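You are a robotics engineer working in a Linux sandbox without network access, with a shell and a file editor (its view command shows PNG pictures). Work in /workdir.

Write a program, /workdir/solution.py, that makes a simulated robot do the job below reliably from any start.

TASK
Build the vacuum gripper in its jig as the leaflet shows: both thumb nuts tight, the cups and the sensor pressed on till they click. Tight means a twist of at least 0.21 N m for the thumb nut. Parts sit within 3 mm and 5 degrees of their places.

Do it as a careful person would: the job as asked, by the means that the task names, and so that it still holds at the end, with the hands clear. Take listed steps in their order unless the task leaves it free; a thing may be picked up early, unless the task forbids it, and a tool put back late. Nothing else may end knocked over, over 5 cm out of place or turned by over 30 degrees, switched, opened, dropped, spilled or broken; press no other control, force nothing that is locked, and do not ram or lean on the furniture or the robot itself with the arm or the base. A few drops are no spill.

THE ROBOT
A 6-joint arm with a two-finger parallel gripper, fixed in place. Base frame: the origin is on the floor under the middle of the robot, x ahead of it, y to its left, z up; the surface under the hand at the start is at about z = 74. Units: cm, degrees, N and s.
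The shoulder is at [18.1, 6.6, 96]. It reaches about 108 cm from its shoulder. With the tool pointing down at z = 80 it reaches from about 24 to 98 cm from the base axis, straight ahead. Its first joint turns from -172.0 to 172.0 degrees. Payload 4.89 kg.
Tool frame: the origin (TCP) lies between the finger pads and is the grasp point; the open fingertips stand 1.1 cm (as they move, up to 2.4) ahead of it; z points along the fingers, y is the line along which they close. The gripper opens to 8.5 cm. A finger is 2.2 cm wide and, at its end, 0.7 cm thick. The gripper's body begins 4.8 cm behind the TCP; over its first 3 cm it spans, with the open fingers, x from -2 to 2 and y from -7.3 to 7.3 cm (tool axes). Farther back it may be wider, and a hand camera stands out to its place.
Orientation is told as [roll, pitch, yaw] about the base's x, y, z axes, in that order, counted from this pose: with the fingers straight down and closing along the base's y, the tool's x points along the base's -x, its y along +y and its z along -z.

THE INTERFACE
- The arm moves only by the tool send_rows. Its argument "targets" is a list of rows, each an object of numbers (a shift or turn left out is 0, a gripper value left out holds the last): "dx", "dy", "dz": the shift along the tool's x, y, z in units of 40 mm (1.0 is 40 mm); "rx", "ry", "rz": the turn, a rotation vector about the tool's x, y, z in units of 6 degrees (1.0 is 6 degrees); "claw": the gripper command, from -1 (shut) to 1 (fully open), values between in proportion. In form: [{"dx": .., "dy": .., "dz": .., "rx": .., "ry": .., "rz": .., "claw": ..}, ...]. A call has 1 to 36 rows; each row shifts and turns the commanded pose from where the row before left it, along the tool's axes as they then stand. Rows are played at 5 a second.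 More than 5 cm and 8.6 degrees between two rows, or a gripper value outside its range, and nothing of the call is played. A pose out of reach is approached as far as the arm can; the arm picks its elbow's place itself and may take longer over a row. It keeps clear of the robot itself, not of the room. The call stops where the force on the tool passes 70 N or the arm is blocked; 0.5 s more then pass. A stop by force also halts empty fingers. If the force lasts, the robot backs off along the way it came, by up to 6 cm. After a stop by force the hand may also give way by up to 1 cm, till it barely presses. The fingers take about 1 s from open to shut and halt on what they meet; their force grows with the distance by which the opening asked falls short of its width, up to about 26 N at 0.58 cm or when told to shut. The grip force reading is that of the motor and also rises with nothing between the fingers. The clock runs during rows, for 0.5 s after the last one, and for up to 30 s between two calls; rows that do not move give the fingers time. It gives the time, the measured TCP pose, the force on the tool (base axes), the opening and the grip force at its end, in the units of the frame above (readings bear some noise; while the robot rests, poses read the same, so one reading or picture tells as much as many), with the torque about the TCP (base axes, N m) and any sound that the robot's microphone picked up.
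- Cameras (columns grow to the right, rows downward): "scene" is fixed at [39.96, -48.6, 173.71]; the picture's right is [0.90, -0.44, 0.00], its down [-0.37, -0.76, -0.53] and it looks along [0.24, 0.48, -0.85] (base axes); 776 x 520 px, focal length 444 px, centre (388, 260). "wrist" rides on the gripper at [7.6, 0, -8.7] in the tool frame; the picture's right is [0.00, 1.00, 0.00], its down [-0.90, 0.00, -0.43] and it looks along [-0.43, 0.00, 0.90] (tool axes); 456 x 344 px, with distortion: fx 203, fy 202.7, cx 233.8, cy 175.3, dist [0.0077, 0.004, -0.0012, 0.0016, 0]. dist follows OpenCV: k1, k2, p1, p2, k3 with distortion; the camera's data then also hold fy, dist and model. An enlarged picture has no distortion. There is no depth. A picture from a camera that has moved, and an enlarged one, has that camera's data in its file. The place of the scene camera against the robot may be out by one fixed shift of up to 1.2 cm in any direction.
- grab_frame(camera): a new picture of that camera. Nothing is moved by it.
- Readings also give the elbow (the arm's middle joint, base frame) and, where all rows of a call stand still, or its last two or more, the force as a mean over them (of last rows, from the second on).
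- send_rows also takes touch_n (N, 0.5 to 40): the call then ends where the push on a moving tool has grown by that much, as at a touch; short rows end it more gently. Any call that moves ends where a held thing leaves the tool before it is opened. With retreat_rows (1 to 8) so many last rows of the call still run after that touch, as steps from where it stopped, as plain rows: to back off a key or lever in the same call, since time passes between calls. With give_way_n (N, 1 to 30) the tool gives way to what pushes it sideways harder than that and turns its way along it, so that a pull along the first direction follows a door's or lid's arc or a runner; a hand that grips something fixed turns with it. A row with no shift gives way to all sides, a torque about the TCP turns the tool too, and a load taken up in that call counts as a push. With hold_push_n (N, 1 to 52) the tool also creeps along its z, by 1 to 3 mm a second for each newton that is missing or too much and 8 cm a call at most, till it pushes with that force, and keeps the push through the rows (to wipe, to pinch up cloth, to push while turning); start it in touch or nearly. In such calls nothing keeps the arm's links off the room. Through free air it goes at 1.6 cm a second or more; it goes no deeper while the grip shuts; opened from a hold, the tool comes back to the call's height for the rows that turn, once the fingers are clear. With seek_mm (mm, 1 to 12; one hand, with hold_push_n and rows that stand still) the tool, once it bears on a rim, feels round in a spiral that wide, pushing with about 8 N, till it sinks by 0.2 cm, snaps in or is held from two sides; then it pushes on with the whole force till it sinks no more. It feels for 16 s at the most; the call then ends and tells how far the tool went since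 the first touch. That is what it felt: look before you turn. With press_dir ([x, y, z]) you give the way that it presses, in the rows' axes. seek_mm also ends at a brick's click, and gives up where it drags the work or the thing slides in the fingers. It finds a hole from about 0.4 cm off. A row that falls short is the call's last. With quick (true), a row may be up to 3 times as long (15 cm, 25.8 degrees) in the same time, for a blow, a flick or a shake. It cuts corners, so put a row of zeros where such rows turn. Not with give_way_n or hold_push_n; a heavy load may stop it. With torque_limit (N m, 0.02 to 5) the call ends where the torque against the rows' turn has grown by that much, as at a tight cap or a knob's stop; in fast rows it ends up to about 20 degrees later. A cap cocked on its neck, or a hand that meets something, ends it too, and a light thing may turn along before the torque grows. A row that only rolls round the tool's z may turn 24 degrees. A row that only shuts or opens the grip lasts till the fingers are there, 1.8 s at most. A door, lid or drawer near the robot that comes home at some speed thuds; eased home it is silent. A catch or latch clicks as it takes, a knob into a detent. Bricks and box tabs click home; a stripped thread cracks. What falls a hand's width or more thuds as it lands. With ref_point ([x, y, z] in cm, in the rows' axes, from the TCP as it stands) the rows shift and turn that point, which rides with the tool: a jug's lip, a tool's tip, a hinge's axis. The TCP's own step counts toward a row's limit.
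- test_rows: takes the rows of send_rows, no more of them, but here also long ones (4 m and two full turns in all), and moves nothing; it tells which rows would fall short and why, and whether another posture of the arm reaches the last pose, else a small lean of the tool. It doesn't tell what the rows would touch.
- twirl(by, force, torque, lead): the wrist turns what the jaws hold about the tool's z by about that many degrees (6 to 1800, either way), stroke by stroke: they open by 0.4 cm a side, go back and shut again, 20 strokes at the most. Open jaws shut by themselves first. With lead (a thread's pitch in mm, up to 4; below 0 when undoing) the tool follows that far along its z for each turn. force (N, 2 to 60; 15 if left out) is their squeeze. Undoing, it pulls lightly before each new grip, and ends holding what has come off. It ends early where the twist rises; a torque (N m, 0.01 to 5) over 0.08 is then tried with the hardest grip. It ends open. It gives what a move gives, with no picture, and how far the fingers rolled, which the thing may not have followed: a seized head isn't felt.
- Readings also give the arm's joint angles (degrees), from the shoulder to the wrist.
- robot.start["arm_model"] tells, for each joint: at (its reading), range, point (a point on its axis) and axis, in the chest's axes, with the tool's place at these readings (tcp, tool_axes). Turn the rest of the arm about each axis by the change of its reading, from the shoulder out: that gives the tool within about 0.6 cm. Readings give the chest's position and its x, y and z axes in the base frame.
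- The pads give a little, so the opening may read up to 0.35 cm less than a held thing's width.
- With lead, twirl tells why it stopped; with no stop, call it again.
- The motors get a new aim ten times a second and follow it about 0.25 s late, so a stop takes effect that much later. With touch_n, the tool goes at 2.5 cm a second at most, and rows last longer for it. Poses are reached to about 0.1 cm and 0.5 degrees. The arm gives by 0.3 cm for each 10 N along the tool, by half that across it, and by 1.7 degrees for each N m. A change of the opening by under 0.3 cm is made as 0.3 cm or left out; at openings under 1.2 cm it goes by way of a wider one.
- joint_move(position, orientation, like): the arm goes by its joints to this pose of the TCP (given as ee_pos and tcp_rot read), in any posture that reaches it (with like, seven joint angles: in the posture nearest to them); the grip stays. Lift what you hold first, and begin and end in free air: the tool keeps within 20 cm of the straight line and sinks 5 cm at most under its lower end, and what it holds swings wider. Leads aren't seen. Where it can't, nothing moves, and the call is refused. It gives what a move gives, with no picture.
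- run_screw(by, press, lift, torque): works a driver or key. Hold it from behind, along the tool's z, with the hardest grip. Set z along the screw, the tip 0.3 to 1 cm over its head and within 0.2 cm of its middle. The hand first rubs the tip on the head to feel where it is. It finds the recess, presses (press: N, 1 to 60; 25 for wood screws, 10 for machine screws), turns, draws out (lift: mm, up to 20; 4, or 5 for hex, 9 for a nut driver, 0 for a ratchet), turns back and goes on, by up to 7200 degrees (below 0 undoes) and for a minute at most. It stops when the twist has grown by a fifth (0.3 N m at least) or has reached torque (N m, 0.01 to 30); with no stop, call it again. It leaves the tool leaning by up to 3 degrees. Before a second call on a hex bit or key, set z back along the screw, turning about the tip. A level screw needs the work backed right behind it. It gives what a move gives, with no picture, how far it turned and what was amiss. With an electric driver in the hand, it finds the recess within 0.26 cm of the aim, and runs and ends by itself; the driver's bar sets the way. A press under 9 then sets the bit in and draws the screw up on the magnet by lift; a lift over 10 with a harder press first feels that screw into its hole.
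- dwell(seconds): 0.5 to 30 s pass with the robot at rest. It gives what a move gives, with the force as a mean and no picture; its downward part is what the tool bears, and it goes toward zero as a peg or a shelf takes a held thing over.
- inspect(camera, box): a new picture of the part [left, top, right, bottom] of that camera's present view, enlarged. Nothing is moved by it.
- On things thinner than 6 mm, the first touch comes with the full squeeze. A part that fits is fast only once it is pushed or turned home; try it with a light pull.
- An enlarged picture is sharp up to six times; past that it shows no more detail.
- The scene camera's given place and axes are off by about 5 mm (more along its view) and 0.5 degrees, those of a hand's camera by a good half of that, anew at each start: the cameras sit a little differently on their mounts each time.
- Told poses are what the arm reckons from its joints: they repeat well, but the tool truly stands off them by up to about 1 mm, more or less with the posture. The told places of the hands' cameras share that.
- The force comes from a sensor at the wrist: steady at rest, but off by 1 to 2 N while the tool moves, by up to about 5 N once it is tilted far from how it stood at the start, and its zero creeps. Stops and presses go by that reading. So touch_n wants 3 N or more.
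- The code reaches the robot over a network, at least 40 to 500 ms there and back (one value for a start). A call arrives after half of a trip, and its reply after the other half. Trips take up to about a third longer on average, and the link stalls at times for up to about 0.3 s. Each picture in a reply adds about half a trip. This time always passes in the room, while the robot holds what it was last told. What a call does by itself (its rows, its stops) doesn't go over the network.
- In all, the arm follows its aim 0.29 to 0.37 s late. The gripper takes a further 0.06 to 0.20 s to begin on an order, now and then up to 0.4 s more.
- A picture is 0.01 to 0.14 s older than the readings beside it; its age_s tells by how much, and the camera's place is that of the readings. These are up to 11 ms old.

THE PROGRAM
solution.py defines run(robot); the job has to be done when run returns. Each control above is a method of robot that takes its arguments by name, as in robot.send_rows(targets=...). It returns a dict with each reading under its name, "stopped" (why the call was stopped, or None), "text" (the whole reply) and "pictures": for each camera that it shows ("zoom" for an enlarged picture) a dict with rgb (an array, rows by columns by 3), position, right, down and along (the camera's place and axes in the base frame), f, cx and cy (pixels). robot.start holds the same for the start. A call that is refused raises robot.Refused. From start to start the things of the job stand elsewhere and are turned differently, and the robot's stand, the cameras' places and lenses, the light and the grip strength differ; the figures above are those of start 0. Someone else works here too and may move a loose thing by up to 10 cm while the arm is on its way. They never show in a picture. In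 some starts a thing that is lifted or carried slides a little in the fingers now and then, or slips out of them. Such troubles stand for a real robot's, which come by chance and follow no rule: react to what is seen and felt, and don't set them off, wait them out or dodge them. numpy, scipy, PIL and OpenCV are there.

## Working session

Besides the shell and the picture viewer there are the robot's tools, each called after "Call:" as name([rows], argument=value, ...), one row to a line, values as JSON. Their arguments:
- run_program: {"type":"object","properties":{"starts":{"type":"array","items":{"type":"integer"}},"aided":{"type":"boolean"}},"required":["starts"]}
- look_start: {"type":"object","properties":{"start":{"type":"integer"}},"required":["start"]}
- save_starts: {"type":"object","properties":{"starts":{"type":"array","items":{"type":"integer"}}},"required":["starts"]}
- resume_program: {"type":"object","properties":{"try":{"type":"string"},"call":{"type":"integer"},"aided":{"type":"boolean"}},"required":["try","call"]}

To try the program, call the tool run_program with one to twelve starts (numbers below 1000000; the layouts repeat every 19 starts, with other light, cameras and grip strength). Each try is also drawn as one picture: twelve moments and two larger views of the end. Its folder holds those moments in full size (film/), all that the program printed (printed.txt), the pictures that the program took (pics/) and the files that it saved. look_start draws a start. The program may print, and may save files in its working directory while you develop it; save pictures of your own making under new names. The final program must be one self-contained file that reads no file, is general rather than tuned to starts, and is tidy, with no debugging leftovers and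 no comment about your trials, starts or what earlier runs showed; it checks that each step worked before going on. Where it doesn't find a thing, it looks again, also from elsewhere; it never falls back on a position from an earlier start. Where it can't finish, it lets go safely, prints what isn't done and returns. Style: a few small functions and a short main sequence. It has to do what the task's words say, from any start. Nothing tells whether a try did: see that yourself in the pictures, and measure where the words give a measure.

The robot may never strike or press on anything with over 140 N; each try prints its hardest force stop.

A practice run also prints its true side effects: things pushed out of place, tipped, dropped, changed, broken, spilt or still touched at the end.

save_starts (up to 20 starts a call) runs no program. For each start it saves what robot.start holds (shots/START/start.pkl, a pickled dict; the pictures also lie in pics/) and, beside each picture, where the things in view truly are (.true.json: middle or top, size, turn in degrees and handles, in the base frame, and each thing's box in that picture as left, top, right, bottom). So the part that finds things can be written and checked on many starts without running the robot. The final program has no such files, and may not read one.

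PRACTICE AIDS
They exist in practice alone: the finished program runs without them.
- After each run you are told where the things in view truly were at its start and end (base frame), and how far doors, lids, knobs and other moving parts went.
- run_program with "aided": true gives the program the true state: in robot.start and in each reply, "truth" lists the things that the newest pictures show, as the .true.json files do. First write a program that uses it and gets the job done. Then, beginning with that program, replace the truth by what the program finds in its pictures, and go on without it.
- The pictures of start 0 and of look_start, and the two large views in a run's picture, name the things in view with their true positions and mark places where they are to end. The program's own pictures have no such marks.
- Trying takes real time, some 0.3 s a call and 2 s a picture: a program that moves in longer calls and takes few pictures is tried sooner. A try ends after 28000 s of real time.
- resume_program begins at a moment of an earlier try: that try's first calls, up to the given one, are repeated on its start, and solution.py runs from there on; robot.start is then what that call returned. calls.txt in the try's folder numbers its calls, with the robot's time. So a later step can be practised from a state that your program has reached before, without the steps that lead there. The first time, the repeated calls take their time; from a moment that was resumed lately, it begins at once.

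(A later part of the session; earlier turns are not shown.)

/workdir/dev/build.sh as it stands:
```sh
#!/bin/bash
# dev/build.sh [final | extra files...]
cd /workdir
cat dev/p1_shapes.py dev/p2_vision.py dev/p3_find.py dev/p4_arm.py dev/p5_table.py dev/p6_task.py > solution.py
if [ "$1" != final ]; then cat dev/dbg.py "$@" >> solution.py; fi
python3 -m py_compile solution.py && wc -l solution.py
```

```bash
cd /workdir; dev/build.sh final; cat dev/p1_shapes.py dev/p2_vision.py
```

```text
1633 solution.py
"""Builds the vacuum gripper in its jig.

Lengths are in cm and angles in degrees. A pose is a 4x4 matrix in the base frame. A part's own frame
has its origin under the middle of its foot, x along its length and z up.
"""
import contextlib
import copy
import functools
import itertools
from collections import namedtuple

import cv2
import numpy as np
from scipy.spatial.transform import Rotation

inv, norm = np.linalg.inv, np.linalg.norm


# ---------------------------------------------------------------- poses and shapes

def shift(x=0.0, y=0.0, z=0.0):
    pose = np.eye(4)
    pose[:3, 3] = x, y, z
    return pose


def turn(x=0.0, y=0.0, z=0.0):
    """The turn by a rotation vector."""
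    pose = np.eye(4)
    pose[:3, :3] = Rotation.from_rotvec([x, y, z], degrees=True).as_matrix()
    return pose


def rotvec(pose):
    return Rotation.from_matrix(pose[:3, :3]).as_rotvec(degrees=True)


def apply(pose, points):
    return np.asarray(points, float) @ pose[:3, :3].T + pose[:3, 3]


def heading(pose):
    return np.degrees(np.arctan2(pose[1, 0], pose[0, 0]))


def tilt(pose):
    return np.degrees(np.arccos(np.clip(pose[2, 2], -1, 1)))


def righting(pose):
    """The least turn that stands the pose upright."""
    axis = np.cross(pose[:3, 2], [0, 0, 1])
    return turn(*axis / max(norm(axis), 1e-9) * tilt(pose))


def wrap(angle, period=360):
    return (angle + period / 2) % period - period / 2


def box(x, y, z0, z1, length, width, edges='tbv'):
    """A solid; edges names those that show in a picture: t(op), b(ottom), v(ertical)."""
    return (x, y, z0, z1, length / 2, width / 2, 0), edges


def rod(x, z0, z1, radius, edges='tbv', y=0):
    return (x, y, z0, z1, 0, 0, radius), edges


def ring(x, z, radius, y=0):
    """A circle that shows but has no bulk, such as the rim of a hole."""
    return rod(x, z, z, radius, 't', y)


def pair(make, *places):
    return [make(side * x) for x in places for side in (-1, 1)]


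def rim(solid, spacing):
    """Points all round a solid's ground plan, the first one again at the end."""
    x, y, _, _, hx, hy, r = solid
    if r:
        angles = np.linspace(0, 2 * np.pi, 4 * int(np.clip(1.6 * r / spacing, 4, 12)) + 1)
        return np.c_[x + r * np.cos(angles), y + r * np.sin(angles)]
    corners = np.array([[-hx, -hy], [hx, -hy], [hx, hy], [-hx, hy], [-hx, -hy]]) + [x, y]
    return np.vstack([line(a, b, spacing)[:-1] for a, b in zip(corners, corners[1:])] + [corners[0]])


def line(a, b, spacing):
    return np.linspace(a, b, int(norm(np.subtract(a, b)) / spacing) + 2)


def at_levels(plan, levels):
    return np.vstack([np.c_[plan, np.full(len(plan), z)] for z in levels])


class Shape:
    """Upright boxes and rods."""

    def __init__(self, pieces):
        self.pieces = pieces
        self.solids = np.array([solid for solid, _ in pieces if solid[3] > solid[2]], float)
        self.hulls = [at_levels(rim(s, .4 if s[6] else 99), s[2:4]) for s in self.solids]
        self.wires = np.vstack([at_levels(rim(s, .7), s[2:4]) for s in self.solids] +
                               [at_levels(rim(s, 99), line(s[2], s[3], .7)) for s in self.solids])
        low, high = self.wires.min(0), self.wires.max(0)
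        self.corners = np.array(list(itertools.product(*zip(low, high))))
        self.middle, self.size = (low + high) / 2, high - low

    def distance(self, points):
        """How far each point is outside the shape; negative inside."""
        s, p = self.solids, points[..., None, :]
        qx, qy = abs(p[..., 0] - s[:, 0]) - s[:, 4], abs(p[..., 1] - s[:, 1]) - s[:, 5]
        flat = np.hypot(qx.clip(0), qy.clip(0)) + np.maximum(qx, qy).clip(max=0) - s[:, 6]
        return np.maximum(flat, np.maximum(s[:, 2] - p[..., 2], p[..., 2] - s[:, 3])).min(-1)

    def edges(self, eye, spacing):
        """Points on the edges and on the outline as seen from the eye, and their tangents."""
        lines = []
        for solid, which in self.pieces:
            x, y, z0, z1, _, _, r = solid
            lines += [at_levels(rim(solid, spacing), [z]) for z, letter in ((z1, 't'), (z0, 'b')) if letter in which]
            posts = rim(solid, 99)[:4]
            if r:
                aside = np.arccos(min(1, r / np.hypot(eye[0] - x, eye[1] - y)))
                angles = np.arctan2(eye[1] - y, eye[0] - x) + np.array([-aside, aside])
                posts = np.c_[x + r * np.cos(angles), y + r * np.sin(angles)]
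            lines += [line((*post, z0), (*post, z1), spacing) for post in posts if 'v' in which]
        starts, ends = np.vstack([points[:-1] for points in lines]), np.vstack([points[1:] for points in lines])
        return (starts + ends) / 2, (ends - starts) / norm(ends - starts, axis=1)[:, None]


STUD, BORE, STEMS = 3.4, 1.7, (-12, -8.2, 8.2, 12)
CARTRIDGE = [rod(0, .1, 2.96, .6, 'bv'), ring(0, 3.1, .5), rod(0, 0, 3.1, .48, '')]
SENSOR_CAP = rod(0, 2.43, 3.05, .85, 'tv')
SCREWS = [(-5.73, 0), (5.73, 0), *itertools.product((-3.615, 3.615), (-3.286, 3.286))]
NEST = [box(0, 0, .84, 1.97, 13.15, 7.97), ring(0, 1.97, 2.25), *[ring(x, 2.68, .464, y) for x, y in SCREWS],
        *pair(lambda x: box(x, 0, .84, 6.25, 1.55, 2.75), 10.08),
        *pair(lambda x: box(x, 0, 1.97, 2.57, 1.35, 4.07, 't'), 5.655),
        *[box(x, y, 1.97, 2.57, 2.02, 1.255, 't') for x in (-3.615, 3.615) for y in (-3.21, 3.21)]]
SHAPES = {name: Shape(pieces) for name, pieces in dict(
    jig=[box(0, 0, 0, .84, 28.8, 10.9, 't'), *NEST],
    nest=NEST,
    bright_spots=[*pair(lambda x: rod(x, 3.4, 10, .45), STUD), *pair(lambda x: box(x, 0, 4.3, 5.7, 1.2, 1.3), 5.35),
                  *pair(lambda x: rod(x, 7.3, 7.5, .6), BORE), *[rod(x, 2.5, 2.7, .5, y=y) for x, y in SCREWS]],
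    racks=[box(-27.5, -3.4, 0, 1.2, 16, 3), box(-27.5, -3.4, 0, .7, 18.6, 1.5),
           box(-27.5, 3.7, 0, 1.2, 16.8, 3.4), box(-27.5, 3.7, 0, .7, 19.4, 1.5)],
    rests=[box(-20.5, -11, 0, .4, 10, 1.2), *pair(lambda x: box(x - 20.5, -11, 0, 1, .8, 4.5), 5),
           box(36.5, 4, 0, .4, 5.6, 1.2), *pair(lambda x: box(x + 36.5, 4, 0, 1, .8, 6.2), 2.8)],
    leaflet=[box(14.85, 0, -.3, 0, 29.7, 42, 't')],
    flange=[rod(0, 0, 1, 2.2, ''), box(0, 0, 1, 2.38, 9.6, 4.8),
            *pair(lambda x: rod(x, 2.38, 8.85, .4, 'bv'), STUD), *pair(lambda x: ring(x, 9, .3), STUD)],
    gasket=[box(0, 0, 0, .3, 9.58, 4.78, 'tb'), box(0, 0, .3, .3, 4.43, 1.4, 't'),
            *pair(lambda x: ring(x, .3, .472), STUD)],
    manifold=[box(0, 0, 0, 2.6, 9.57, 4.76), *pair(lambda x: box(x, 0, .7, 1.9, 1.1, 1.2, ''), 5.35),
              ring(0, 2.6, .65), *pair(lambda x: ring(x, 2.6, .65), BORE), *pair(lambda x: ring(x, 2.6, .478), STUD)],
    ejector=CARTRIDGE,
    filter=CARTRIDGE,
    beam=[box(0, 0, 0, 1.2, 27, 3.6), ring(0, 1.2, .65), *pair(lambda x: ring(x, 1.2, .65), BORE),
          *pair(lambda x: ring(x, 1.2, .425), STUD), *[ring(x, 1.2, .82) for x in STEMS]],
    stem=[rod(0, .03, .86, .795), rod(0, .86, 3.2, .6, 'bv'), rod(0, 3.2, 3.6, .5, 't'),
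          rod(0, 3.6, 4.2, .4, 'v'), ring(0, 4.35, .3)],
    keeper=[box(0, 0, 0, .6, 27, 2.8), ring(0, .6, .475), *pair(lambda x: ring(x, .6, .425), STUD),
            *[ring(x, .6, .64) for x in STEMS]],
    nut=[rod(0, 0, .4, .8, 'bv'), ring(0, 0, .43), rod(0, .45, 1.43, 1.38), ring(0, 1.5, .43)],
    cup=[rod(0, 0, 1, .9, 'bv'), rod(0, 1.3, 1.5, 1.3, 'b'), rod(0, 1, 2.4, 1.05, ''), rod(0, 2.35, 2.4, 1.4, 't')],
    sensor=[rod(0, 0, .55, .45, ''), rod(0, .55, 2.43, .9), SENSOR_CAP],
    sensor_cap=[SENSOR_CAP],
).items()}

# The leaflet's steps. x: the place along the jig; z: the height of the part's foot over the table when it is home;
# entry: how far above home the part first meets the others.
Step = namedtuple('Step', 'kind x z entry')
STEPS = [Step('flange', 0, 1.0, 1.1), Step('gasket', 0, 3.4, 6.6), Step('manifold', 0, 3.7, 6.3),
         Step('ejector', -BORE, 4.3, 2.0), Step('filter', 0, 4.3, 2.0), Step('ejector', BORE, 4.3, 2.0),
         Step('beam', 0, 6.3, 3.7), *[Step('stem', x, 6.6, .9) for x in STEMS], Step('keeper', 0, 7.5, 3.45),
         Step('nut', -STUD, 8.1, 1.9), Step('nut', STUD, 8.1, 1.9), *[Step('cup', x, 10.2, .75) for x in STEMS],
         Step('sensor', 0, 7.6, .5)]


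@functools.lru_cache
def stack_shape(count):
    """The parts of the first so many steps, put together."""
    return Shape([((x + step.x, y, z0 + step.z, z1 + step.z, *rest), edges) for step in STEPS[:count]
                  for (x, y, z0, z1, *rest), edges in SHAPES[step.kind].pieces])


class Thing:
    def __init__(self, kind, pose, shape=None):
        self.kind, self.pose, self.shape, self.merit = kind, pose, shape or SHAPES[kind], 0

    @property
    def wires(self):
        return apply(self.pose, self.shape.wires)

    @property
    def middle(self):
        return apply(self.pose, self.shape.middle)

    @property
    def corners(self):
        return apply(self.pose, self.shape.corners)

    def distance(self, points):
        return self.shape.distance(apply(inv(self.pose), points))

    def nearest(self, points, enough):
        """The least distance of the points, up to enough."""
        corners = self.corners
        near = ((points > corners.min(0) - enough) & (points < corners.max(0) + enough)).all(-1)
        return self.distance(points[near]).min(initial=enough)


def clearance(thing, others, enough=2.0):
    """The least gap between the thing and the others, up to enough; negative where they overlap."""
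    wires, least = thing.wires, enough
    low, high = wires.min(0) - enough, wires.max(0) + enough
    for other in others:
        corners = other.corners
        if (corners.max(0) > low).all() and (corners.min(0) < high).all():
            least = min(least, other.nearest(wires, enough), thing.nearest(other.wires, enough))
    return least


def is_round(kind):
    return SHAPES[kind].size[0] < 4


def is_long(kind):
    return SHAPES[kind].size[0] > 20


def resting(kind, rotation, spot):
    """The thing so turned, with its middle over the spot and its lowest point level with it."""
    thing = Thing(kind, rotation)
    thing.pose = shift(*(spot - np.r_[thing.middle[:2], thing.wires[:, 2].min()])) @ rotation
    return thing


# ---------------------------------------------------------------- the hand

DOWN = turn(y=180)
WIDE = 8.5


def finger_tip(opening):
    """How far the fingertips stand ahead of the TCP: they swing forward as they shut."""
    return min(np.sqrt(5.72 ** 2 - (opening / 2 - .47) ** 2) - 3.22, 2.42)


def tips_at(point, rotation, opening):
    """The pose of the hand, so turned, with its fingertips either side of the point."""
    return shift(*point) @ rotation @ shift(z=-finger_tip(opening))


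@functools.lru_cache
def hand_shape(opening):
    tip, half = finger_tip(opening), opening / 2
    pieces = [box(0, 0, -10.5, -4.8, 4, 8.6), rod(0, -30, -10.3, 4.2), box(-4.2, 0, -12.3, -8.4, 2.6, 4),
              box(7, 0, -12.5, -8.4, 5.6, 2.8)]
    for side in (-1, 1):
        pieces += [box(0, side * (half + .37), tip - 3.8, tip, 2.2, .74),
                   box(0, side * (half + .7), tip - 3.8, tip - .6, 1.4, 1.4),
                   box(0, side * (half + 1.5), tip - 6, tip - 3.8, 3, 3),
                   box(0, side * (half / 2 + 2.9), -9.5, tip - 5.5, 3.6, 4.9)]
    return Shape(pieces)


def hand_at(pose, opening):
    return Thing('hand', pose, hand_shape(round(opening, 1)))


# ---------------------------------------------------------------- measuring in pictures

def camera_pose(picture):
    pose = shift(*picture['position'])
    pose[:3, :3] = Rotation.from_matrix(np.c_[picture['right'], picture['down'], picture['along']]).as_matrix()
    return pose


def hidden(eye, points, things, margin=0):
    """Which points have one of the things between them and the eye."""
    steps = points[:, None] + (eye - points)[:, None] * np.geomspace(.004, .75, 48)[:, None]
    blocked = np.zeros(steps.shape[:2], bool)
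    for thing in things:
        corners = thing.corners
        near = ((steps > corners.min(0) - .2) & (steps < corners.max(0) + .2)).all(-1)
        blocked[near] |= thing.distance(steps[near]) < margin
    return blocked.any(1)


class Camera:
    def __init__(self, pose, f, centre, size):
        self.pose, self.f, self.centre, self.size = pose, f, centre, np.array(size)

    @property
    def eye(self):
        return self.pose[:3, 3]

    def project(self, points):
        q = apply(inv(self.pose), points)
        return q[..., :2] / q[..., 2:].clip(.1) * self.f + self.centre

    def on_level(self, pixels, z):
        """Where the pixels' lines of sight meet a level plane."""
        rays = ((pixels - self.centre) / self.f) @ self.pose[:3, :2].T + self.pose[:3, 2]
        return self.eye + rays * (z - self.eye[2]) / rays[..., 2:].clip(max=-.1)

    def inside(self, pixels, margin=3):
        return ((pixels > margin) & (pixels < self.size - margin - 1)).all(-1)

    def scale(self, thing):
        """Pixels to the cm at the thing."""
        return self.f / norm(thing.middle - self.eye)

    def silhouette(self, things, grow=0):
        mask = np.zeros(self.size[::-1], np.uint8)
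        for thing in things:
            for hull in thing.shape.hulls:
                hull = apply(thing.pose, hull)
                hull = hull[(hull - self.eye) @ self.pose[:3, 2] > .5]
                if len(hull):
                    pixels = cv2.convexHull(np.round(self.project(hull) * 8).astype(np.int32))
                    cv2.fillConvexPoly(mask, pixels, 1, shift=3)
        return cv2.dilate(mask, np.ones((2 * grow + 1,) * 2)) > 0


class View(Camera):
    """An undistorted picture, and the hand that shows in it; told is the camera's pose before its correction."""

    def __init__(self, picture, told, correction, hand):
        self.told, self.hand = told, hand
        self.image = cv2.GaussianBlur(picture['rgb'].astype(np.float32), (0, 0), .8)
        centre = np.array([picture['cx'], picture['cy']]) - .5
        super().__init__(self.told @ correction, picture['f'], centre, self.image.shape[1::-1])

    def colours(self, pixels):
        pixels = pixels.astype(np.float32)
        return cv2.remap(self.image, pixels[..., 0], pixels[..., 1], cv2.INTER_CUBIC, borderMode=cv2.BORDER_REPLICATE)

    def outline(self, thing, others):
        """The thing's visible edge points, their pixels and their normals in the picture."""
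        spacing = np.clip(8 / self.scale(thing), .1, .4)
        points, tangents = thing.shape.edges(apply(inv(thing.pose), self.eye), spacing)
        points, ahead = apply(thing.pose, points), apply(thing.pose, points + .01 * tangents)
        keep = self.inside(self.project(points))
        keep[keep] = ~hidden(self.eye, points[keep], [thing], -.012)
        keep[keep] = ~hidden(self.eye, points[keep], [self.hand], .08) & ~hidden(self.eye, points[keep], others, -.012)
        pixels = self.project(points[keep])
        along = self.project(ahead[keep]) - pixels
        return points[keep], pixels, np.c_[-along[:, 1], along[:, 0]] / norm(along, axis=1)[:, None].clip(1e-9)

    def contrast(self, pixels, normals, reach):
        """The colour gradient across each edge point, in half pixels from -reach to reach."""
        steps = np.arange(-reach - .5, reach + .6, .5)
        across = pixels[:, None] + normals[:, None] * steps[:, None]
        profile = sum(self.colours(across + side * normals[:, None, ::-1] * [-1, 1]) for side in (-1, 0, 1)) / 3
        return norm(profile[:, 2:] - profile[:, :-2], axis=2)

    def offsets(self, pixels, normals, reach):
        """How many pixels the nearest strong edge is off along each normal, and a weight for it."""
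        g = self.contrast(pixels, normals, reach + .5)
        steps = np.arange(-reach, reach + .1, .5)
        before, at, after = g[:, :-2], g[:, 1:-1], g[:, 2:]
        score = np.sqrt(at) * (at > before) * (at >= after) * np.exp(-(steps / reach) ** 2)
        best = np.arange(len(g)), score.argmax(1)
        before, at, after = before[best], at[best], after[best]
        fine = .25 * np.clip((before - after) / (before - 2 * at + after - 1e-6), -1, 1)
        return steps[best[1]] + fine, np.clip((at - 1.5) / 6, 0, 1) * (score[best] > 0)


def edge_equations(view, thing, others, reach):
    """Weighted equations for a small motion (shift, turn about its middle) of the thing, and for one of the camera."""
    points, pixels, normals = view.outline(thing, others)
    if not len(points):
        return np.zeros((0, 6)), np.zeros((0, 6)), np.zeros(0), np.zeros(0)
    q = apply(inv(view.pose), points)
    scale = view.f / q[:, 2].mean()
    reach = max(2, round(reach * scale))
    offsets, weights = view.offsets(pixels, normals, reach)
    slope = np.c_[normals, -(normals * q[:, :2]).sum(1) / q[:, 2]] * view.f / q[:, 2:]
    world = slope @ view.pose[:3, :3].T
    own = np.c_[world, np.radians(np.cross(points - thing.middle, world))]
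    return own / scale, -np.c_[slope, np.radians(np.cross(q, slope))] / scale, offsets / scale, weights


def all_equations(views, thing, others, reach):
    return map(np.concatenate, zip(*[edge_equations(view, thing, others, reach) for view in views]))


def solve(rows, offsets, weights, tolerance, moved, spread):
    """A robust least-squares step; spread tells how far each unknown is expected to move in all."""
    step = np.zeros(rows.shape[1])
    for _ in range(6):
        w = weights / (1 + ((offsets - rows @ step) / tolerance) ** 2) / (4 * tolerance) ** 2
        step = np.linalg.solve(rows.T @ (rows * w[:, None]) + np.diag(spread ** -2.0),
                               rows.T @ (w * offsets) - moved / spread ** 2)
    return step


def nudge(thing, step):
    middle = thing.middle
    thing.pose = shift(*(middle + step[:3])) @ turn(*step[3:]) @ shift(*-middle) @ thing.pose


def fit(views, thing, spread, others=(), reach=.3, axes=np.eye(4)):
    """Moves the thing till its edges lie on those of the pictures; returns the share of them that do.

    spread is the expected error of its shift and turn about the given axes."""
    basis, moved = np.kron(np.eye(2), axes[:3, :3]), np.zeros(6)
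    for span in np.geomspace(reach, .04, 6):
        rows, _, offsets, weights = all_equations(views, thing, others, span)
        step = solve(rows @ basis, offsets, weights, span / 4, moved, np.array(spread, float))
        nudge(thing, basis @ step)
        moved += step
    return support(views, thing, others)


def fit_again(views, thing, moves, spread, others=(), reach=.3, axes=np.eye(4)):
    """Fits the thing; unless it fits well, does so also after each of the moves and keeps a clearly better fit."""
    guesses = [copy.copy(thing) for _ in moves]
    first = best = fit(views, thing, spread, others, reach, axes)
    for guess, move in zip(guesses if first < .88 else (), moves):
        nudge(guess, np.kron(np.eye(2), axes[:3, :3]) @ move)
        share = fit(views, guess, spread, others, reach, axes)
        if share > max(best, first + .08):
            thing.pose, best = guess.pose, share
    return best


def shifts(direction, distances):
    return [np.r_[np.multiply(direction, distance), 0, 0, 0] for distance in distances]


def support(views, thing, others=()):
    _, _, offsets, weights = all_equations(views, thing, others, .12)
    limit = max(.04, 1.2 / min(view.scale(thing) for view in views))
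    return float((weights * (abs(offsets) < limit)).sum() / max(len(offsets), 20))
```

```bash
cd /workdir; cat dev/p3_find.py dev/p4_arm.py
```

```text
# ---------------------------------------------------------------- finding things in pictures

# Each paint's ranges of log(red / green), log(blue / green) and log(green / the table's green).
PAINTS = dict(table=(-9, -.33, -.42, -.02, -9, 9), violet=(-.62, .3, .5, 9, -9, 9), navy=(-9, -.42, .35, 9, -9, 9),
              sky=(-1.2, -.28, .1, .55, -.9, 9), grey=(-.3, .25, -.25, .25, -.55, 9), red=(.6, 9, -.45, .6, -9, 9),
              black=(-.45, .3, -.3, .3, -9, -.35), orange=(.38, 1.3, -9, -.4, -9, 9),
              yellow=(-.2, .35, -9, -.5, -9, 9), brass=(-9, .4, -9, -.45, -9, 9))
PAINT_OF = dict(keeper='red', manifold='navy', beam='grey', flange='grey', gasket='black', sensor='orange',
                cup='sky', stem='brass', ejector='yellow', filter='grey', nut='black')
# For each fixture and part that is built in, the parts that cannot be told from it by their paint.
LOOKS_LIKE = dict(jig='flange filter beam', nest='manifold', racks='gasket filter nut', rests='filter nut',
                  flange='filter beam nut', gasket='nut', manifold='cup', ejector='filter stem', filter='beam',
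                  stem='sensor', bright_spots='filter beam sensor stem')
UNKNOWN = .4


def white_balance(view):
    """The gains that take the colour cast out of a camera's pictures, judged by the hand, which is dark grey."""
    logs = np.log(view.image[view.silhouette([view.hand])] + 3)
    return np.exp(-.85 * np.median(logs - logs[:, 1:2], axis=0))


def paints(view):
    """A mask for each paint."""
    logs = np.log(view.image.clip(0) + 3)
    red, blue, light = logs[..., 0] - logs[..., 1], logs[..., 2] - logs[..., 1], logs[..., 1]
    green = (red < -.4) & (blue > -.5) & (blue < .05)
    if green.any():
        blue, light = blue - np.median(blue[green]) - .2, light - np.median(light[green])
    masks = {name: (red > a) & (red < b) & (blue > c) & (blue < d) & (light > e) & (light < f)
             for name, (a, b, c, d, e, f) in PAINTS.items()}
    masks['mirror'] = masks['table'] & (light < -.6)
    return masks


def paint_mask(masks, kind):
    """Where a part of the kind may show: the sensor has a steel body, and a nut's gloss mirrors the table."""
    return masks[PAINT_OF[kind]] | masks[dict(sensor='grey', nut='mirror').get(kind, PAINT_OF[kind])]


def blobs(mask, least):
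    """The patches of at least so many pixels, the largest first, each as its pixels."""
    count, labels, stats, _ = cv2.connectedComponentsWithStats(mask.astype(np.uint8))
    order = sorted(range(1, count), key=lambda i: -stats[i, cv2.CC_STAT_AREA])
    return [np.argwhere(labels == i)[:, ::-1] for i in order if stats[i, cv2.CC_STAT_AREA] >= least]


def match(view, mask, guesses, span, shown=None):
    """Slides each guess by up to span to where it, or its piece that is shown, covers the mask best; the best first."""
    middle, size = guesses[0].middle, guesses[0].shape.size
    scale = np.clip(14 / size[1], 2.5, 9)
    slide = int(span * scale) + 1
    half = int((.6 * norm(size) + size[2] / 2 + .5) * scale) + slide
    above = Camera(shift(*view.eye) @ turn(x=180), scale * (view.eye[2] - middle[2]), 0, (2 * half + 1,) * 2)
    above.centre = half - above.project(middle)
    pixels = view.project(above.on_level(np.dstack(np.indices(above.size)[::-1]), middle[2])).astype(np.float32)
    plan = cv2.remap(mask.astype(np.float32), pixels[..., 0], pixels[..., 1], cv2.INTER_LINEAR, borderValue=UNKNOWN)
    for guess in guesses:
        shadow = above.silhouette([Thing(shown or guess.kind, guess.pose)])
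        inside = shadow[slide:-slide, slide:-slide].astype(np.float32)
        border = cv2.dilate(inside, np.ones((5, 5))) - inside
        scores = cv2.matchTemplate(plan, inside / (inside.sum() + 1) - border / (border.sum() + 1), cv2.TM_CCORR)
        _, guess.merit, _, (column, row) = cv2.minMaxLoc(scores)
        guess.pose = shift((column - slide) / scale, (slide - row) / scale) @ guess.pose
    return sorted(guesses, key=lambda guess: -guess.merit)


def postures(kind):
    """The ways that a part may rest: for each a list of its turns, and how much less likely it is than upright."""
    if is_round(kind):
        lying = [turn(z=yaw) @ turn(y=dict(stem=95, cup=88).get(kind, 90)) for yaw in range(0, 360, 15)]
        return [([np.eye(4)], 0), (lying, .1)] + [([turn(x=180)], .08)] * (kind in ('cup', 'nut', 'sensor'))
    rolls = (0, -33, 33, 90) if kind == 'keeper' else (0,)
    step = 3 if is_long(kind) else 5
    return [([turn(z=yaw) @ turn(x=roll) for yaw in range(0, 180, step)], .1 * bool(roll)) for roll in rolls]


def lift_onto(view, thing, solids):
    """Slides the thing up its line of sight till it is no longer sunk in what stands there."""
    ray = view.eye - thing.middle
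    if clearance(thing, solids, .1) < -min(thing.shape.size[2] / 8, .2):
        while clearance(thing, solids, .1) < -.02:
            thing.pose = shift(*(ray * .1 / ray[2])) @ thing.pose


def level_seen(view, pixel, level, solids):
    """The height at which the pixel's line of sight first meets one of the solids, or else the table."""
    points = line(view.eye, view.on_level(pixel, level), .1)
    met = np.any([thing.distance(points) < 0 for thing in solids], axis=0)
    return points[met, 2].max(initial=level)


def fit_propped(views, part, level, others):
    """Tries whether a part that fits badly lies aslant or on something; returns by how much it then fits better."""
    sight, before = views[0].eye - part.middle, support(views, part, others)
    angles = (0,) if is_round(part.kind) else (0, -15, 15, -35, 35)
    tilts = {(0, 0, 0, *part.pose[:3, axis] * angle * (1, .6)[axis]) for axis in (0, 1) for angle in angles}
    lifts = shifts(sight / sight[2], np.arange(level - part.wires[:, 2].min(), 7, 1.2 if is_round(part.kind) else 2))
    guess, spread = copy.copy(part), [.5, .5, 1, 10, 10, 5]
    if before < .75 and sum(len(view.outline(part, others)[0]) for view in views) > 40:
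        fit_again(views, guess, [lift + turned for lift in lifts for turned in tilts], spread, others, .5)
        after = fit(views, guess, spread, others)
        if after > max(.6, before + .12) and guess.wires[:, 2].min() > level - .5:
            part.pose = guess.pose
            return after - before
    return 0


def covers(view, part, pixels):
    """Which of the pixels the part accounts for."""
    return view.silhouette([part], int(.25 * view.scale(part)) + 1)[pixels[:, 1], pixels[:, 0]]


def identify(view, mask, kind, ways, pixels, level, fixed):
    """The part of this kind, resting in one of the ways, that explains a patch best."""
    size, solids = SHAPES[kind].size, [thing for thing in fixed if thing.kind != 'leaflet']
    top = level_seen(view, pixels.mean(0), level, solids)
    best = Thing(kind, np.eye(4))
    levels = [level] + [z for z in (top, top + 5)[:2 - is_round(kind)] if top > level + 1.5 and z < view.eye[2] - 10]
    pieces = (kind, 'sensor_cap') if kind == 'sensor' and top > level else (kind,)
    for z, (turns, doubt), shown in itertools.product(levels, ways, pieces):
        patch = view.on_level(pixels, z + min(size) / 2)
        spot, span = np.r_[patch.mean(0)[:2], z], np.clip(np.ptp(patch, axis=0).max() / 2, size[0] / 3 + 1.5, 11)
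        parts = match(view, mask, [resting(kind, rotation, spot) for rotation in turns], span, shown)
        for part in parts[:6 if is_round(kind) else 1]:
            if part.merit > max(.4, best.merit - 1 + doubt):
                lift_onto(view, part, solids)
                part.merit += fit([view], part, [.3, .3, .01, .01, .01, 6], fixed, .4) - doubt
                part.merit -= .3 * (1 - covers(view, part, pixels).mean())
                best = max(best, part, key=lambda part: part.merit)
    if best.merit > .6 and not is_round(kind):
        best.merit += fit_propped([view], best, level, fixed)
    elif best.merit > .75 and tilt(best.pose) > 40 and best.wires[:, 2].min() > level + 1:
        best.merit += fit_propped([view], best, level, fixed)
        lift_onto(view, best, solids)
    return best


def camouflage(view, kind, fixed, grow, beyond):
    """Where a part of the kind could not be told from the hand or from what is fixed there, the jig first."""
    jig, *rest = fixed
    for thing in (jig, Thing('nest', jig.pose), *rest, Thing('bright_spots', jig.pose), view.hand):
        if thing.kind in (kind, 'leaflet', 'hand') or kind in LOOKS_LIKE.get(thing.kind, ''):
            beyond = beyond | view.silhouette([thing], grow)
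        elif thing.kind != 'bright_spots':
            beyond = beyond & ~view.silhouette([thing])
    return beyond


def detect(view, level, fixed, kinds):
    """What may be loose parts of these kinds in a picture; level is the table's height, fixed all else on it."""
    masks, scale = paints(view), view.f / (view.eye[2] - level)
    grow, table = int(.25 * scale) + 1, np.zeros(view.size[::-1], np.uint8)
    patches = blobs(masks['table'], 1000)
    if patches:
        cv2.fillConvexPoly(table, cv2.convexHull(np.vstack(patches).astype(np.int32)), 1)
    found, bare = [], ~view.silhouette(fixed)
    searches = [(kind, masks[paint], postures(kind)) for kind, paint in PAINT_OF.items() if kind in kinds]
    if kinds == {'sensor'}:  # on its head it shows no paint; nothing else that is grey lies loose by now
        searches.append(('sensor', masks['grey'] & ~view.silhouette(fixed, grow), postures('sensor')[-1:]))
    for kind, paint, ways in searches:
        unknown = camouflage(view, kind, fixed, grow, table == 0)
        unknown |= view.silhouette([part for part in found if part.kind != 'stem'], grow)
        mask = np.where(unknown, UNKNOWN, paint | paint_mask(masks, kind) & bare)
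        least = (.12 if kind in ('sensor', 'nut') else .25) * min(SHAPES[kind].size[:2].prod(), 30) * scale ** 2
        for pixels in blobs(paint & ~unknown, least):
            while len(pixels) > least:
                part = identify(view, mask, kind, ways, pixels, level, fixed)
                left = pixels[~covers(view, part, pixels)]
                if part.merit < 1.05 or len(pixels) - len(left) < least:
                    break
                part.merit += min(scale, 25) / 100
                found.append(part)
                pixels, mask[view.silhouette([part], grow)] = left, UNKNOWN
    return found


def are_rivals(part, other):
    """Whether two findings fill the same space. A flat part may well lie on a round one."""
    if is_round(part.kind) != is_round(other.kind) and min(part.merit, other.merit) > 1.5:
        return False
    same_place = other.distance(part.middle) < .4 or norm(other.middle - part.middle) < 1
    return same_place or clearance(part, [other], .1) < -.1


def merge(known, found):
    """Of rival findings, keeps the best seen."""
    kept = []
    for part in sorted(known + found, key=lambda part: -part.merit):
        if not any(are_rivals(part, other) for other in kept):
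            kept.append(part)
    return kept


def is_gone(view, part):
    """Whether the picture shows bare table where the part was."""
    if not view.inside(view.project(part.middle)):
        return False
    shadow, masks = view.silhouette([part]), paints(view)
    paint = masks[PAINT_OF[part.kind]][view.silhouette([part], int(.3 * view.scale(part)) + 1)]
    return (masks['table'] & ~masks['mirror'])[shadow].mean() > .55 and paint.sum() < .3 * shadow.sum()


def shows_paint(view, part, others):
    """How well the part's paint fills its top and sides in the picture."""
    sides = [at_levels(rim(solid, .3), line(*solid[2:4], .2)) for solid in part.shape.solids]
    points = apply(part.pose, np.vstack(sides))
    points = points + (part.middle - points) * .12
    points = points[view.inside(view.project(points))]
    points = points[~hidden(view.eye, points, [view.hand, *others])]
    columns, rows = view.project(points).astype(int).T
    return paint_mask(paints(view), part.kind)[rows, columns].sum() / (len(points) + 1)


def is_upside_down(view, cartridge):
    """A cartridge's two dark O-rings lie near its foot."""
    eye = apply(inv(cartridge.pose), view.eye)
    angles = np.arctan2(eye[1], eye[0]) + np.linspace(-.7, .7, 9)
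    levels = np.arange(.3, 1.45, .04)
    dips = []
    for z in (levels, 3.1 - levels):
        points = apply(cartridge.pose, at_levels(.6 * np.c_[np.cos(angles), np.sin(angles)], z))
        green = np.median(view.colours(view.project(points).reshape(len(z), -1, 2))[..., 1], axis=1)
        dips.append(1 - green.min() / np.median(green))
    return dips[1] > max(.25, 2 * dips[0])


def find_jig(view, level):
    masks = paints(view)
    for pixels in blobs(cv2.morphologyEx(masks['violet'].astype(np.uint8), cv2.MORPH_CLOSE, np.ones((3, 3))), 300)[:3]:
        spot = view.on_level(pixels.mean(0), level + 2) - [0, 0, 2]
        jig = match(view, ~masks['table'], [resting('jig', turn(z=yaw), spot) for yaw in range(45, 136, 3)], 3)[0]
        if fit([view], jig, [1, 1, .01, .01, .01, 3], reach=.5) > .6:
            return jig


def offsets_alone(view, jig, others):
    """How far the jig's edge points are off in one view, found by fitting the whole jig to that view alone."""
    nest = match(view, paints(view)['violet'], [Thing('nest', jig.pose)], 3)[0]
    alone = Thing('jig', nest.pose)
    fit([view], alone, [1, 1, .8, .01, .01, 2], others, .6)
    motion = np.r_[alone.middle - jig.middle, rotvec(alone.pose @ inv(jig.pose))]
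    return edge_equations(view, jig, others, .1)[0] @ motion


def fit_camera(views, jig, others, correction):
    """Fits the jig's pose and the camera's true seat on its mount to several views; returns the correction."""
    spread, moved = np.array([3, 3, 1, .001, .001, 10, .3, .3, .3, .5, .5, .5]), np.zeros(12)
    for span in (1, *np.geomspace(.4, .05, 9)):
        own, camera, offsets, weights = all_equations(views, jig, others, span)
        if not moved.any():
            offsets = np.concatenate([offsets_alone(view, jig, others) for view in views])
        step = solve(np.c_[own, camera], offsets, weights, span / 4, moved, spread)
        nudge(jig, step[:6])
        correction = correction @ shift(*step[6:9]) @ turn(*step[9:])
        moved += step
        for view in views:
            view.pose = view.told @ correction
    return correction


def find_leaflet(views, jig):
    """The leaflet leans back behind the jig; its outline is sought against the table, without its print."""
    blanks = [copy.copy(view) for view in views]
    for view in blanks:
        view.image = cv2.GaussianBlur(np.dstack([paints(view)['table'].astype(np.float32) * 50] * 3), (0, 0), 1)
    guesses = [Thing('leaflet', jig.pose @ shift(x, y) @ turn(z=-90) @ turn(y=-61))
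               for x in (-10, -5, 0, 5, 10) for y in (-16, -21)]
    return max(guesses, key=lambda guess: fit(blanks, guess, [4, 4, .01, .01, .01, 8], reach=4))


# ---------------------------------------------------------------- the arm

SHOULDER = np.array([6, 0, 96])
REACH = 81.2  # from the shoulder to the forearm's end, with the elbow a little bent


class Setback(Exception):
    """Something went wrong; it may be tried again."""


class Defeat(Exception):
    """The job cannot be finished."""


def bearing(point):
    return np.degrees(np.arctan2(point[1], point[0] - SHOULDER[0]))


def outward(angle, point):
    """The turn that leans downward fingers away from the robot."""
    return turn(z=bearing(point)) @ turn(y=-angle) @ turn(z=-bearing(point))


def lean_and_yaw(pose):
    """The hand's lean as a rotation vector, and its yaw as the last joint can take it."""
    lean = -rotvec(righting(pose @ DOWN))
    ahead = bearing(wrist_joints(pose)[-1])
    return np.r_[lean, ahead + wrap(heading(turn(*-lean) @ pose @ DOWN) - ahead)]


def side_yaw(pose):
    """The nearer of the two yaws at which the fingers close across the jig."""
    return np.copysign(90, lean_and_yaw(pose)[3])


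def wrist_joints(pose):
    """The middles of the wrist's three housings, from the hand back to the forearm."""
    last = pose[:3, 3] - 24.2 * pose[:3, 2]
    azimuth = np.radians(bearing(last)) - np.arcsin(13.3 / max(norm((last - SHOULDER)[:2]), 13.3))
    side = np.array([-np.sin(azimuth), np.cos(azimuth), 0])
    link = np.cross(side, pose[:3, 2])
    middle = last + 10 * link / norm(link)
    return np.array([last, middle, middle - 13.3 * side])


def in_reach(pose, limit=REACH):
    forearm_end = wrist_joints(pose)[-1]
    return 18 < norm(forearm_end - SHOULDER) < limit and abs(lean_and_yaw(pose)[3] - bearing(forearm_end)) < 150


def raised(pose, z):
    """The pose at another height, drawn in toward the robot if it has to be."""
    pose = shift(z=z - pose[2, 3]) @ pose
    while norm(wrist_joints(pose)[-1] - SHOULDER) > REACH:
        pose = shift(*apply(turn(z=bearing(pose[:3, 3])), [-.5, 0, 0])) @ pose
    return pose


def between(start, goal, step):
    """Poses along the straight way, both ends included."""
    a, b = (np.r_[pose[:3, 3], lean_and_yaw(pose)] for pose in (start, goal))
    count = int(max(norm((b - a)[:3]) / step, (norm((b - a)[3:6]) + abs((b - a)[6])) / 8)) + 1
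    return [shift(*v[:3]) @ turn(*v[3:6]) @ turn(z=v[6]) @ DOWN for v in np.linspace(a, b, count + 1)]


def row(start, goal):
    change = inv(start) @ goal
    return dict(zip(('dx', 'dy', 'dz', 'rx', 'ry', 'rz'), map(float, np.r_[change[:3, 3] / 4, rotvec(change) / 6])))


def claw(opening):
    return dict(claw=float(np.clip(2 * opening / WIDE - 1, -1, 1)))


class Arm:
    """The robot's controls in terms of poses.

    load is the part in the fingers, posed in the tool frame; span is the opening with which they took it."""

    def __init__(self, robot):
        self.robot, self.load, self.span, self.sounds = robot, None, WIDE, []
        self.read(robot.start)
        exact = self.pose.copy()
        exact[:3, :3] = Rotation.from_matrix(np.transpose(robot.start['arm_model']['tool_axes'])).as_matrix()
        self.lens = robot.start['pictures']['wrist']
        self.mount, self.correction = inv(exact) @ camera_pose(self.lens), np.eye(4)
        self.gains = white_balance(self.view(self.lens, 1))

    def read(self, reply):
        roll, pitch, yaw = reply['tcp_rot']
        self.pose = shift(*reply['ee_pos']) @ turn(z=yaw) @ turn(y=pitch) @ turn(x=roll) @ DOWN
        self.opening, self.force = reply['width'], np.array(reply['contact_force'])
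        self.sounds += [text for text in reply['text'].splitlines() if text.startswith('heard')]
        return reply

    @property
    def held(self):
        """The load as it stands in the room."""
        return Thing(self.load.kind, self.pose @ self.load.pose)

    def play(self, rows, **options):
        """Plays rows; True if they ran to their end. Only rows that feel their way are expected to stop."""
        for first in range(0, len(rows), 36):
            stopped = self.read(self.robot.send_rows(targets=rows[first:first + 36], **options))['stopped']
            lost = self.opening < .3 or 'left the tool' in str(stopped)
            if self.load and (lost or self.opening < self.span - .25):
                kind, self.load, self.span = self.load.kind, None if lost else self.load, self.opening
                raise Setback(f'the {kind} slipped')
            if stopped and not options:
                raise Setback(f'the arm was stopped: {stopped}')
            if stopped:
                return False
        return True

    def move(self, *poses, step=3.5, opening=None, **options):
        """Moves straight from pose to pose, with a pause at each corner."""
        rows = []
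        for start, goal in zip((self.pose, *poses), poses):
            way = between(start, goal, step)
            rows += [{}] * bool(rows) + [row(a, b) for a, b in zip(way, way[1:])]
        if opening:
            rows[0].update(claw(opening))
        return self.play(rows, **options)

    def rise(self, height, step=1.0, **options):
        return self.move(shift(z=height) @ self.pose, step=step, **options)

    def settle(self, goal):
        """Goes to a pose near by as exactly as the arm can."""
        for tolerance in (.04, .05, .06, .08, .1):
            if not self.move(goal, step=.5, touch_n=8):
                raise Setback('something is in the way')
            if norm((self.pose - goal)[:2, 3]) < tolerance and norm(rotvec(inv(goal) @ self.pose)) < 9 * tolerance:
                return

    def relax(self):
        """Takes the push off the tool."""
        if self.force[2] > 3:
            self.rise(.04 * self.force[2])

    def grip(self, opening):
        self.span = self.read(self.robot.send_rows(targets=[claw(opening)]))['width']

    def release(self):
        self.load = None
        self.grip(self.opening + 1.2)

    def view(self, picture, gains):
        balanced = dict(picture, rgb=picture['rgb'] * gains)
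        return View(balanced, self.pose @ self.mount, self.correction, hand_at(self.pose, self.opening))

    def picture(self, left=0, top=0, right=1, bottom=1):
        """A part of the wrist camera's view, given in shares of its width and height."""
        height, width = self.lens['rgb'].shape[:2]
        box = [int(round(edge)) for edge in (left * width, top * height, right * width, bottom * height)]
        return self.view(self.robot.inspect(camera='wrist', box=box)['pictures']['zoom'], self.gains)

    def look(self, points, margin):
        """An enlarged picture that takes in the points."""
        lens = self.lens
        q = apply(inv(self.pose @ self.mount @ self.correction), points)
        depth, size = q[:, 2:].clip(3), np.array(lens['rgb'].shape[1::-1])
        shares = (q[:, :2] / depth * lens['f'] + [lens['cx'], lens['cy']]) / size
        pad = margin * lens['f'] / depth / size
        low, high = (shares - pad).min(0).clip(0, 1), (shares + pad).max(0).clip(0, 1)
        span = max((high - low).max(), 1 / 6)
        low = ((low + high - span) / 2).clip(0, 1 - span)
        return self.picture(*low, *(low + span))
```

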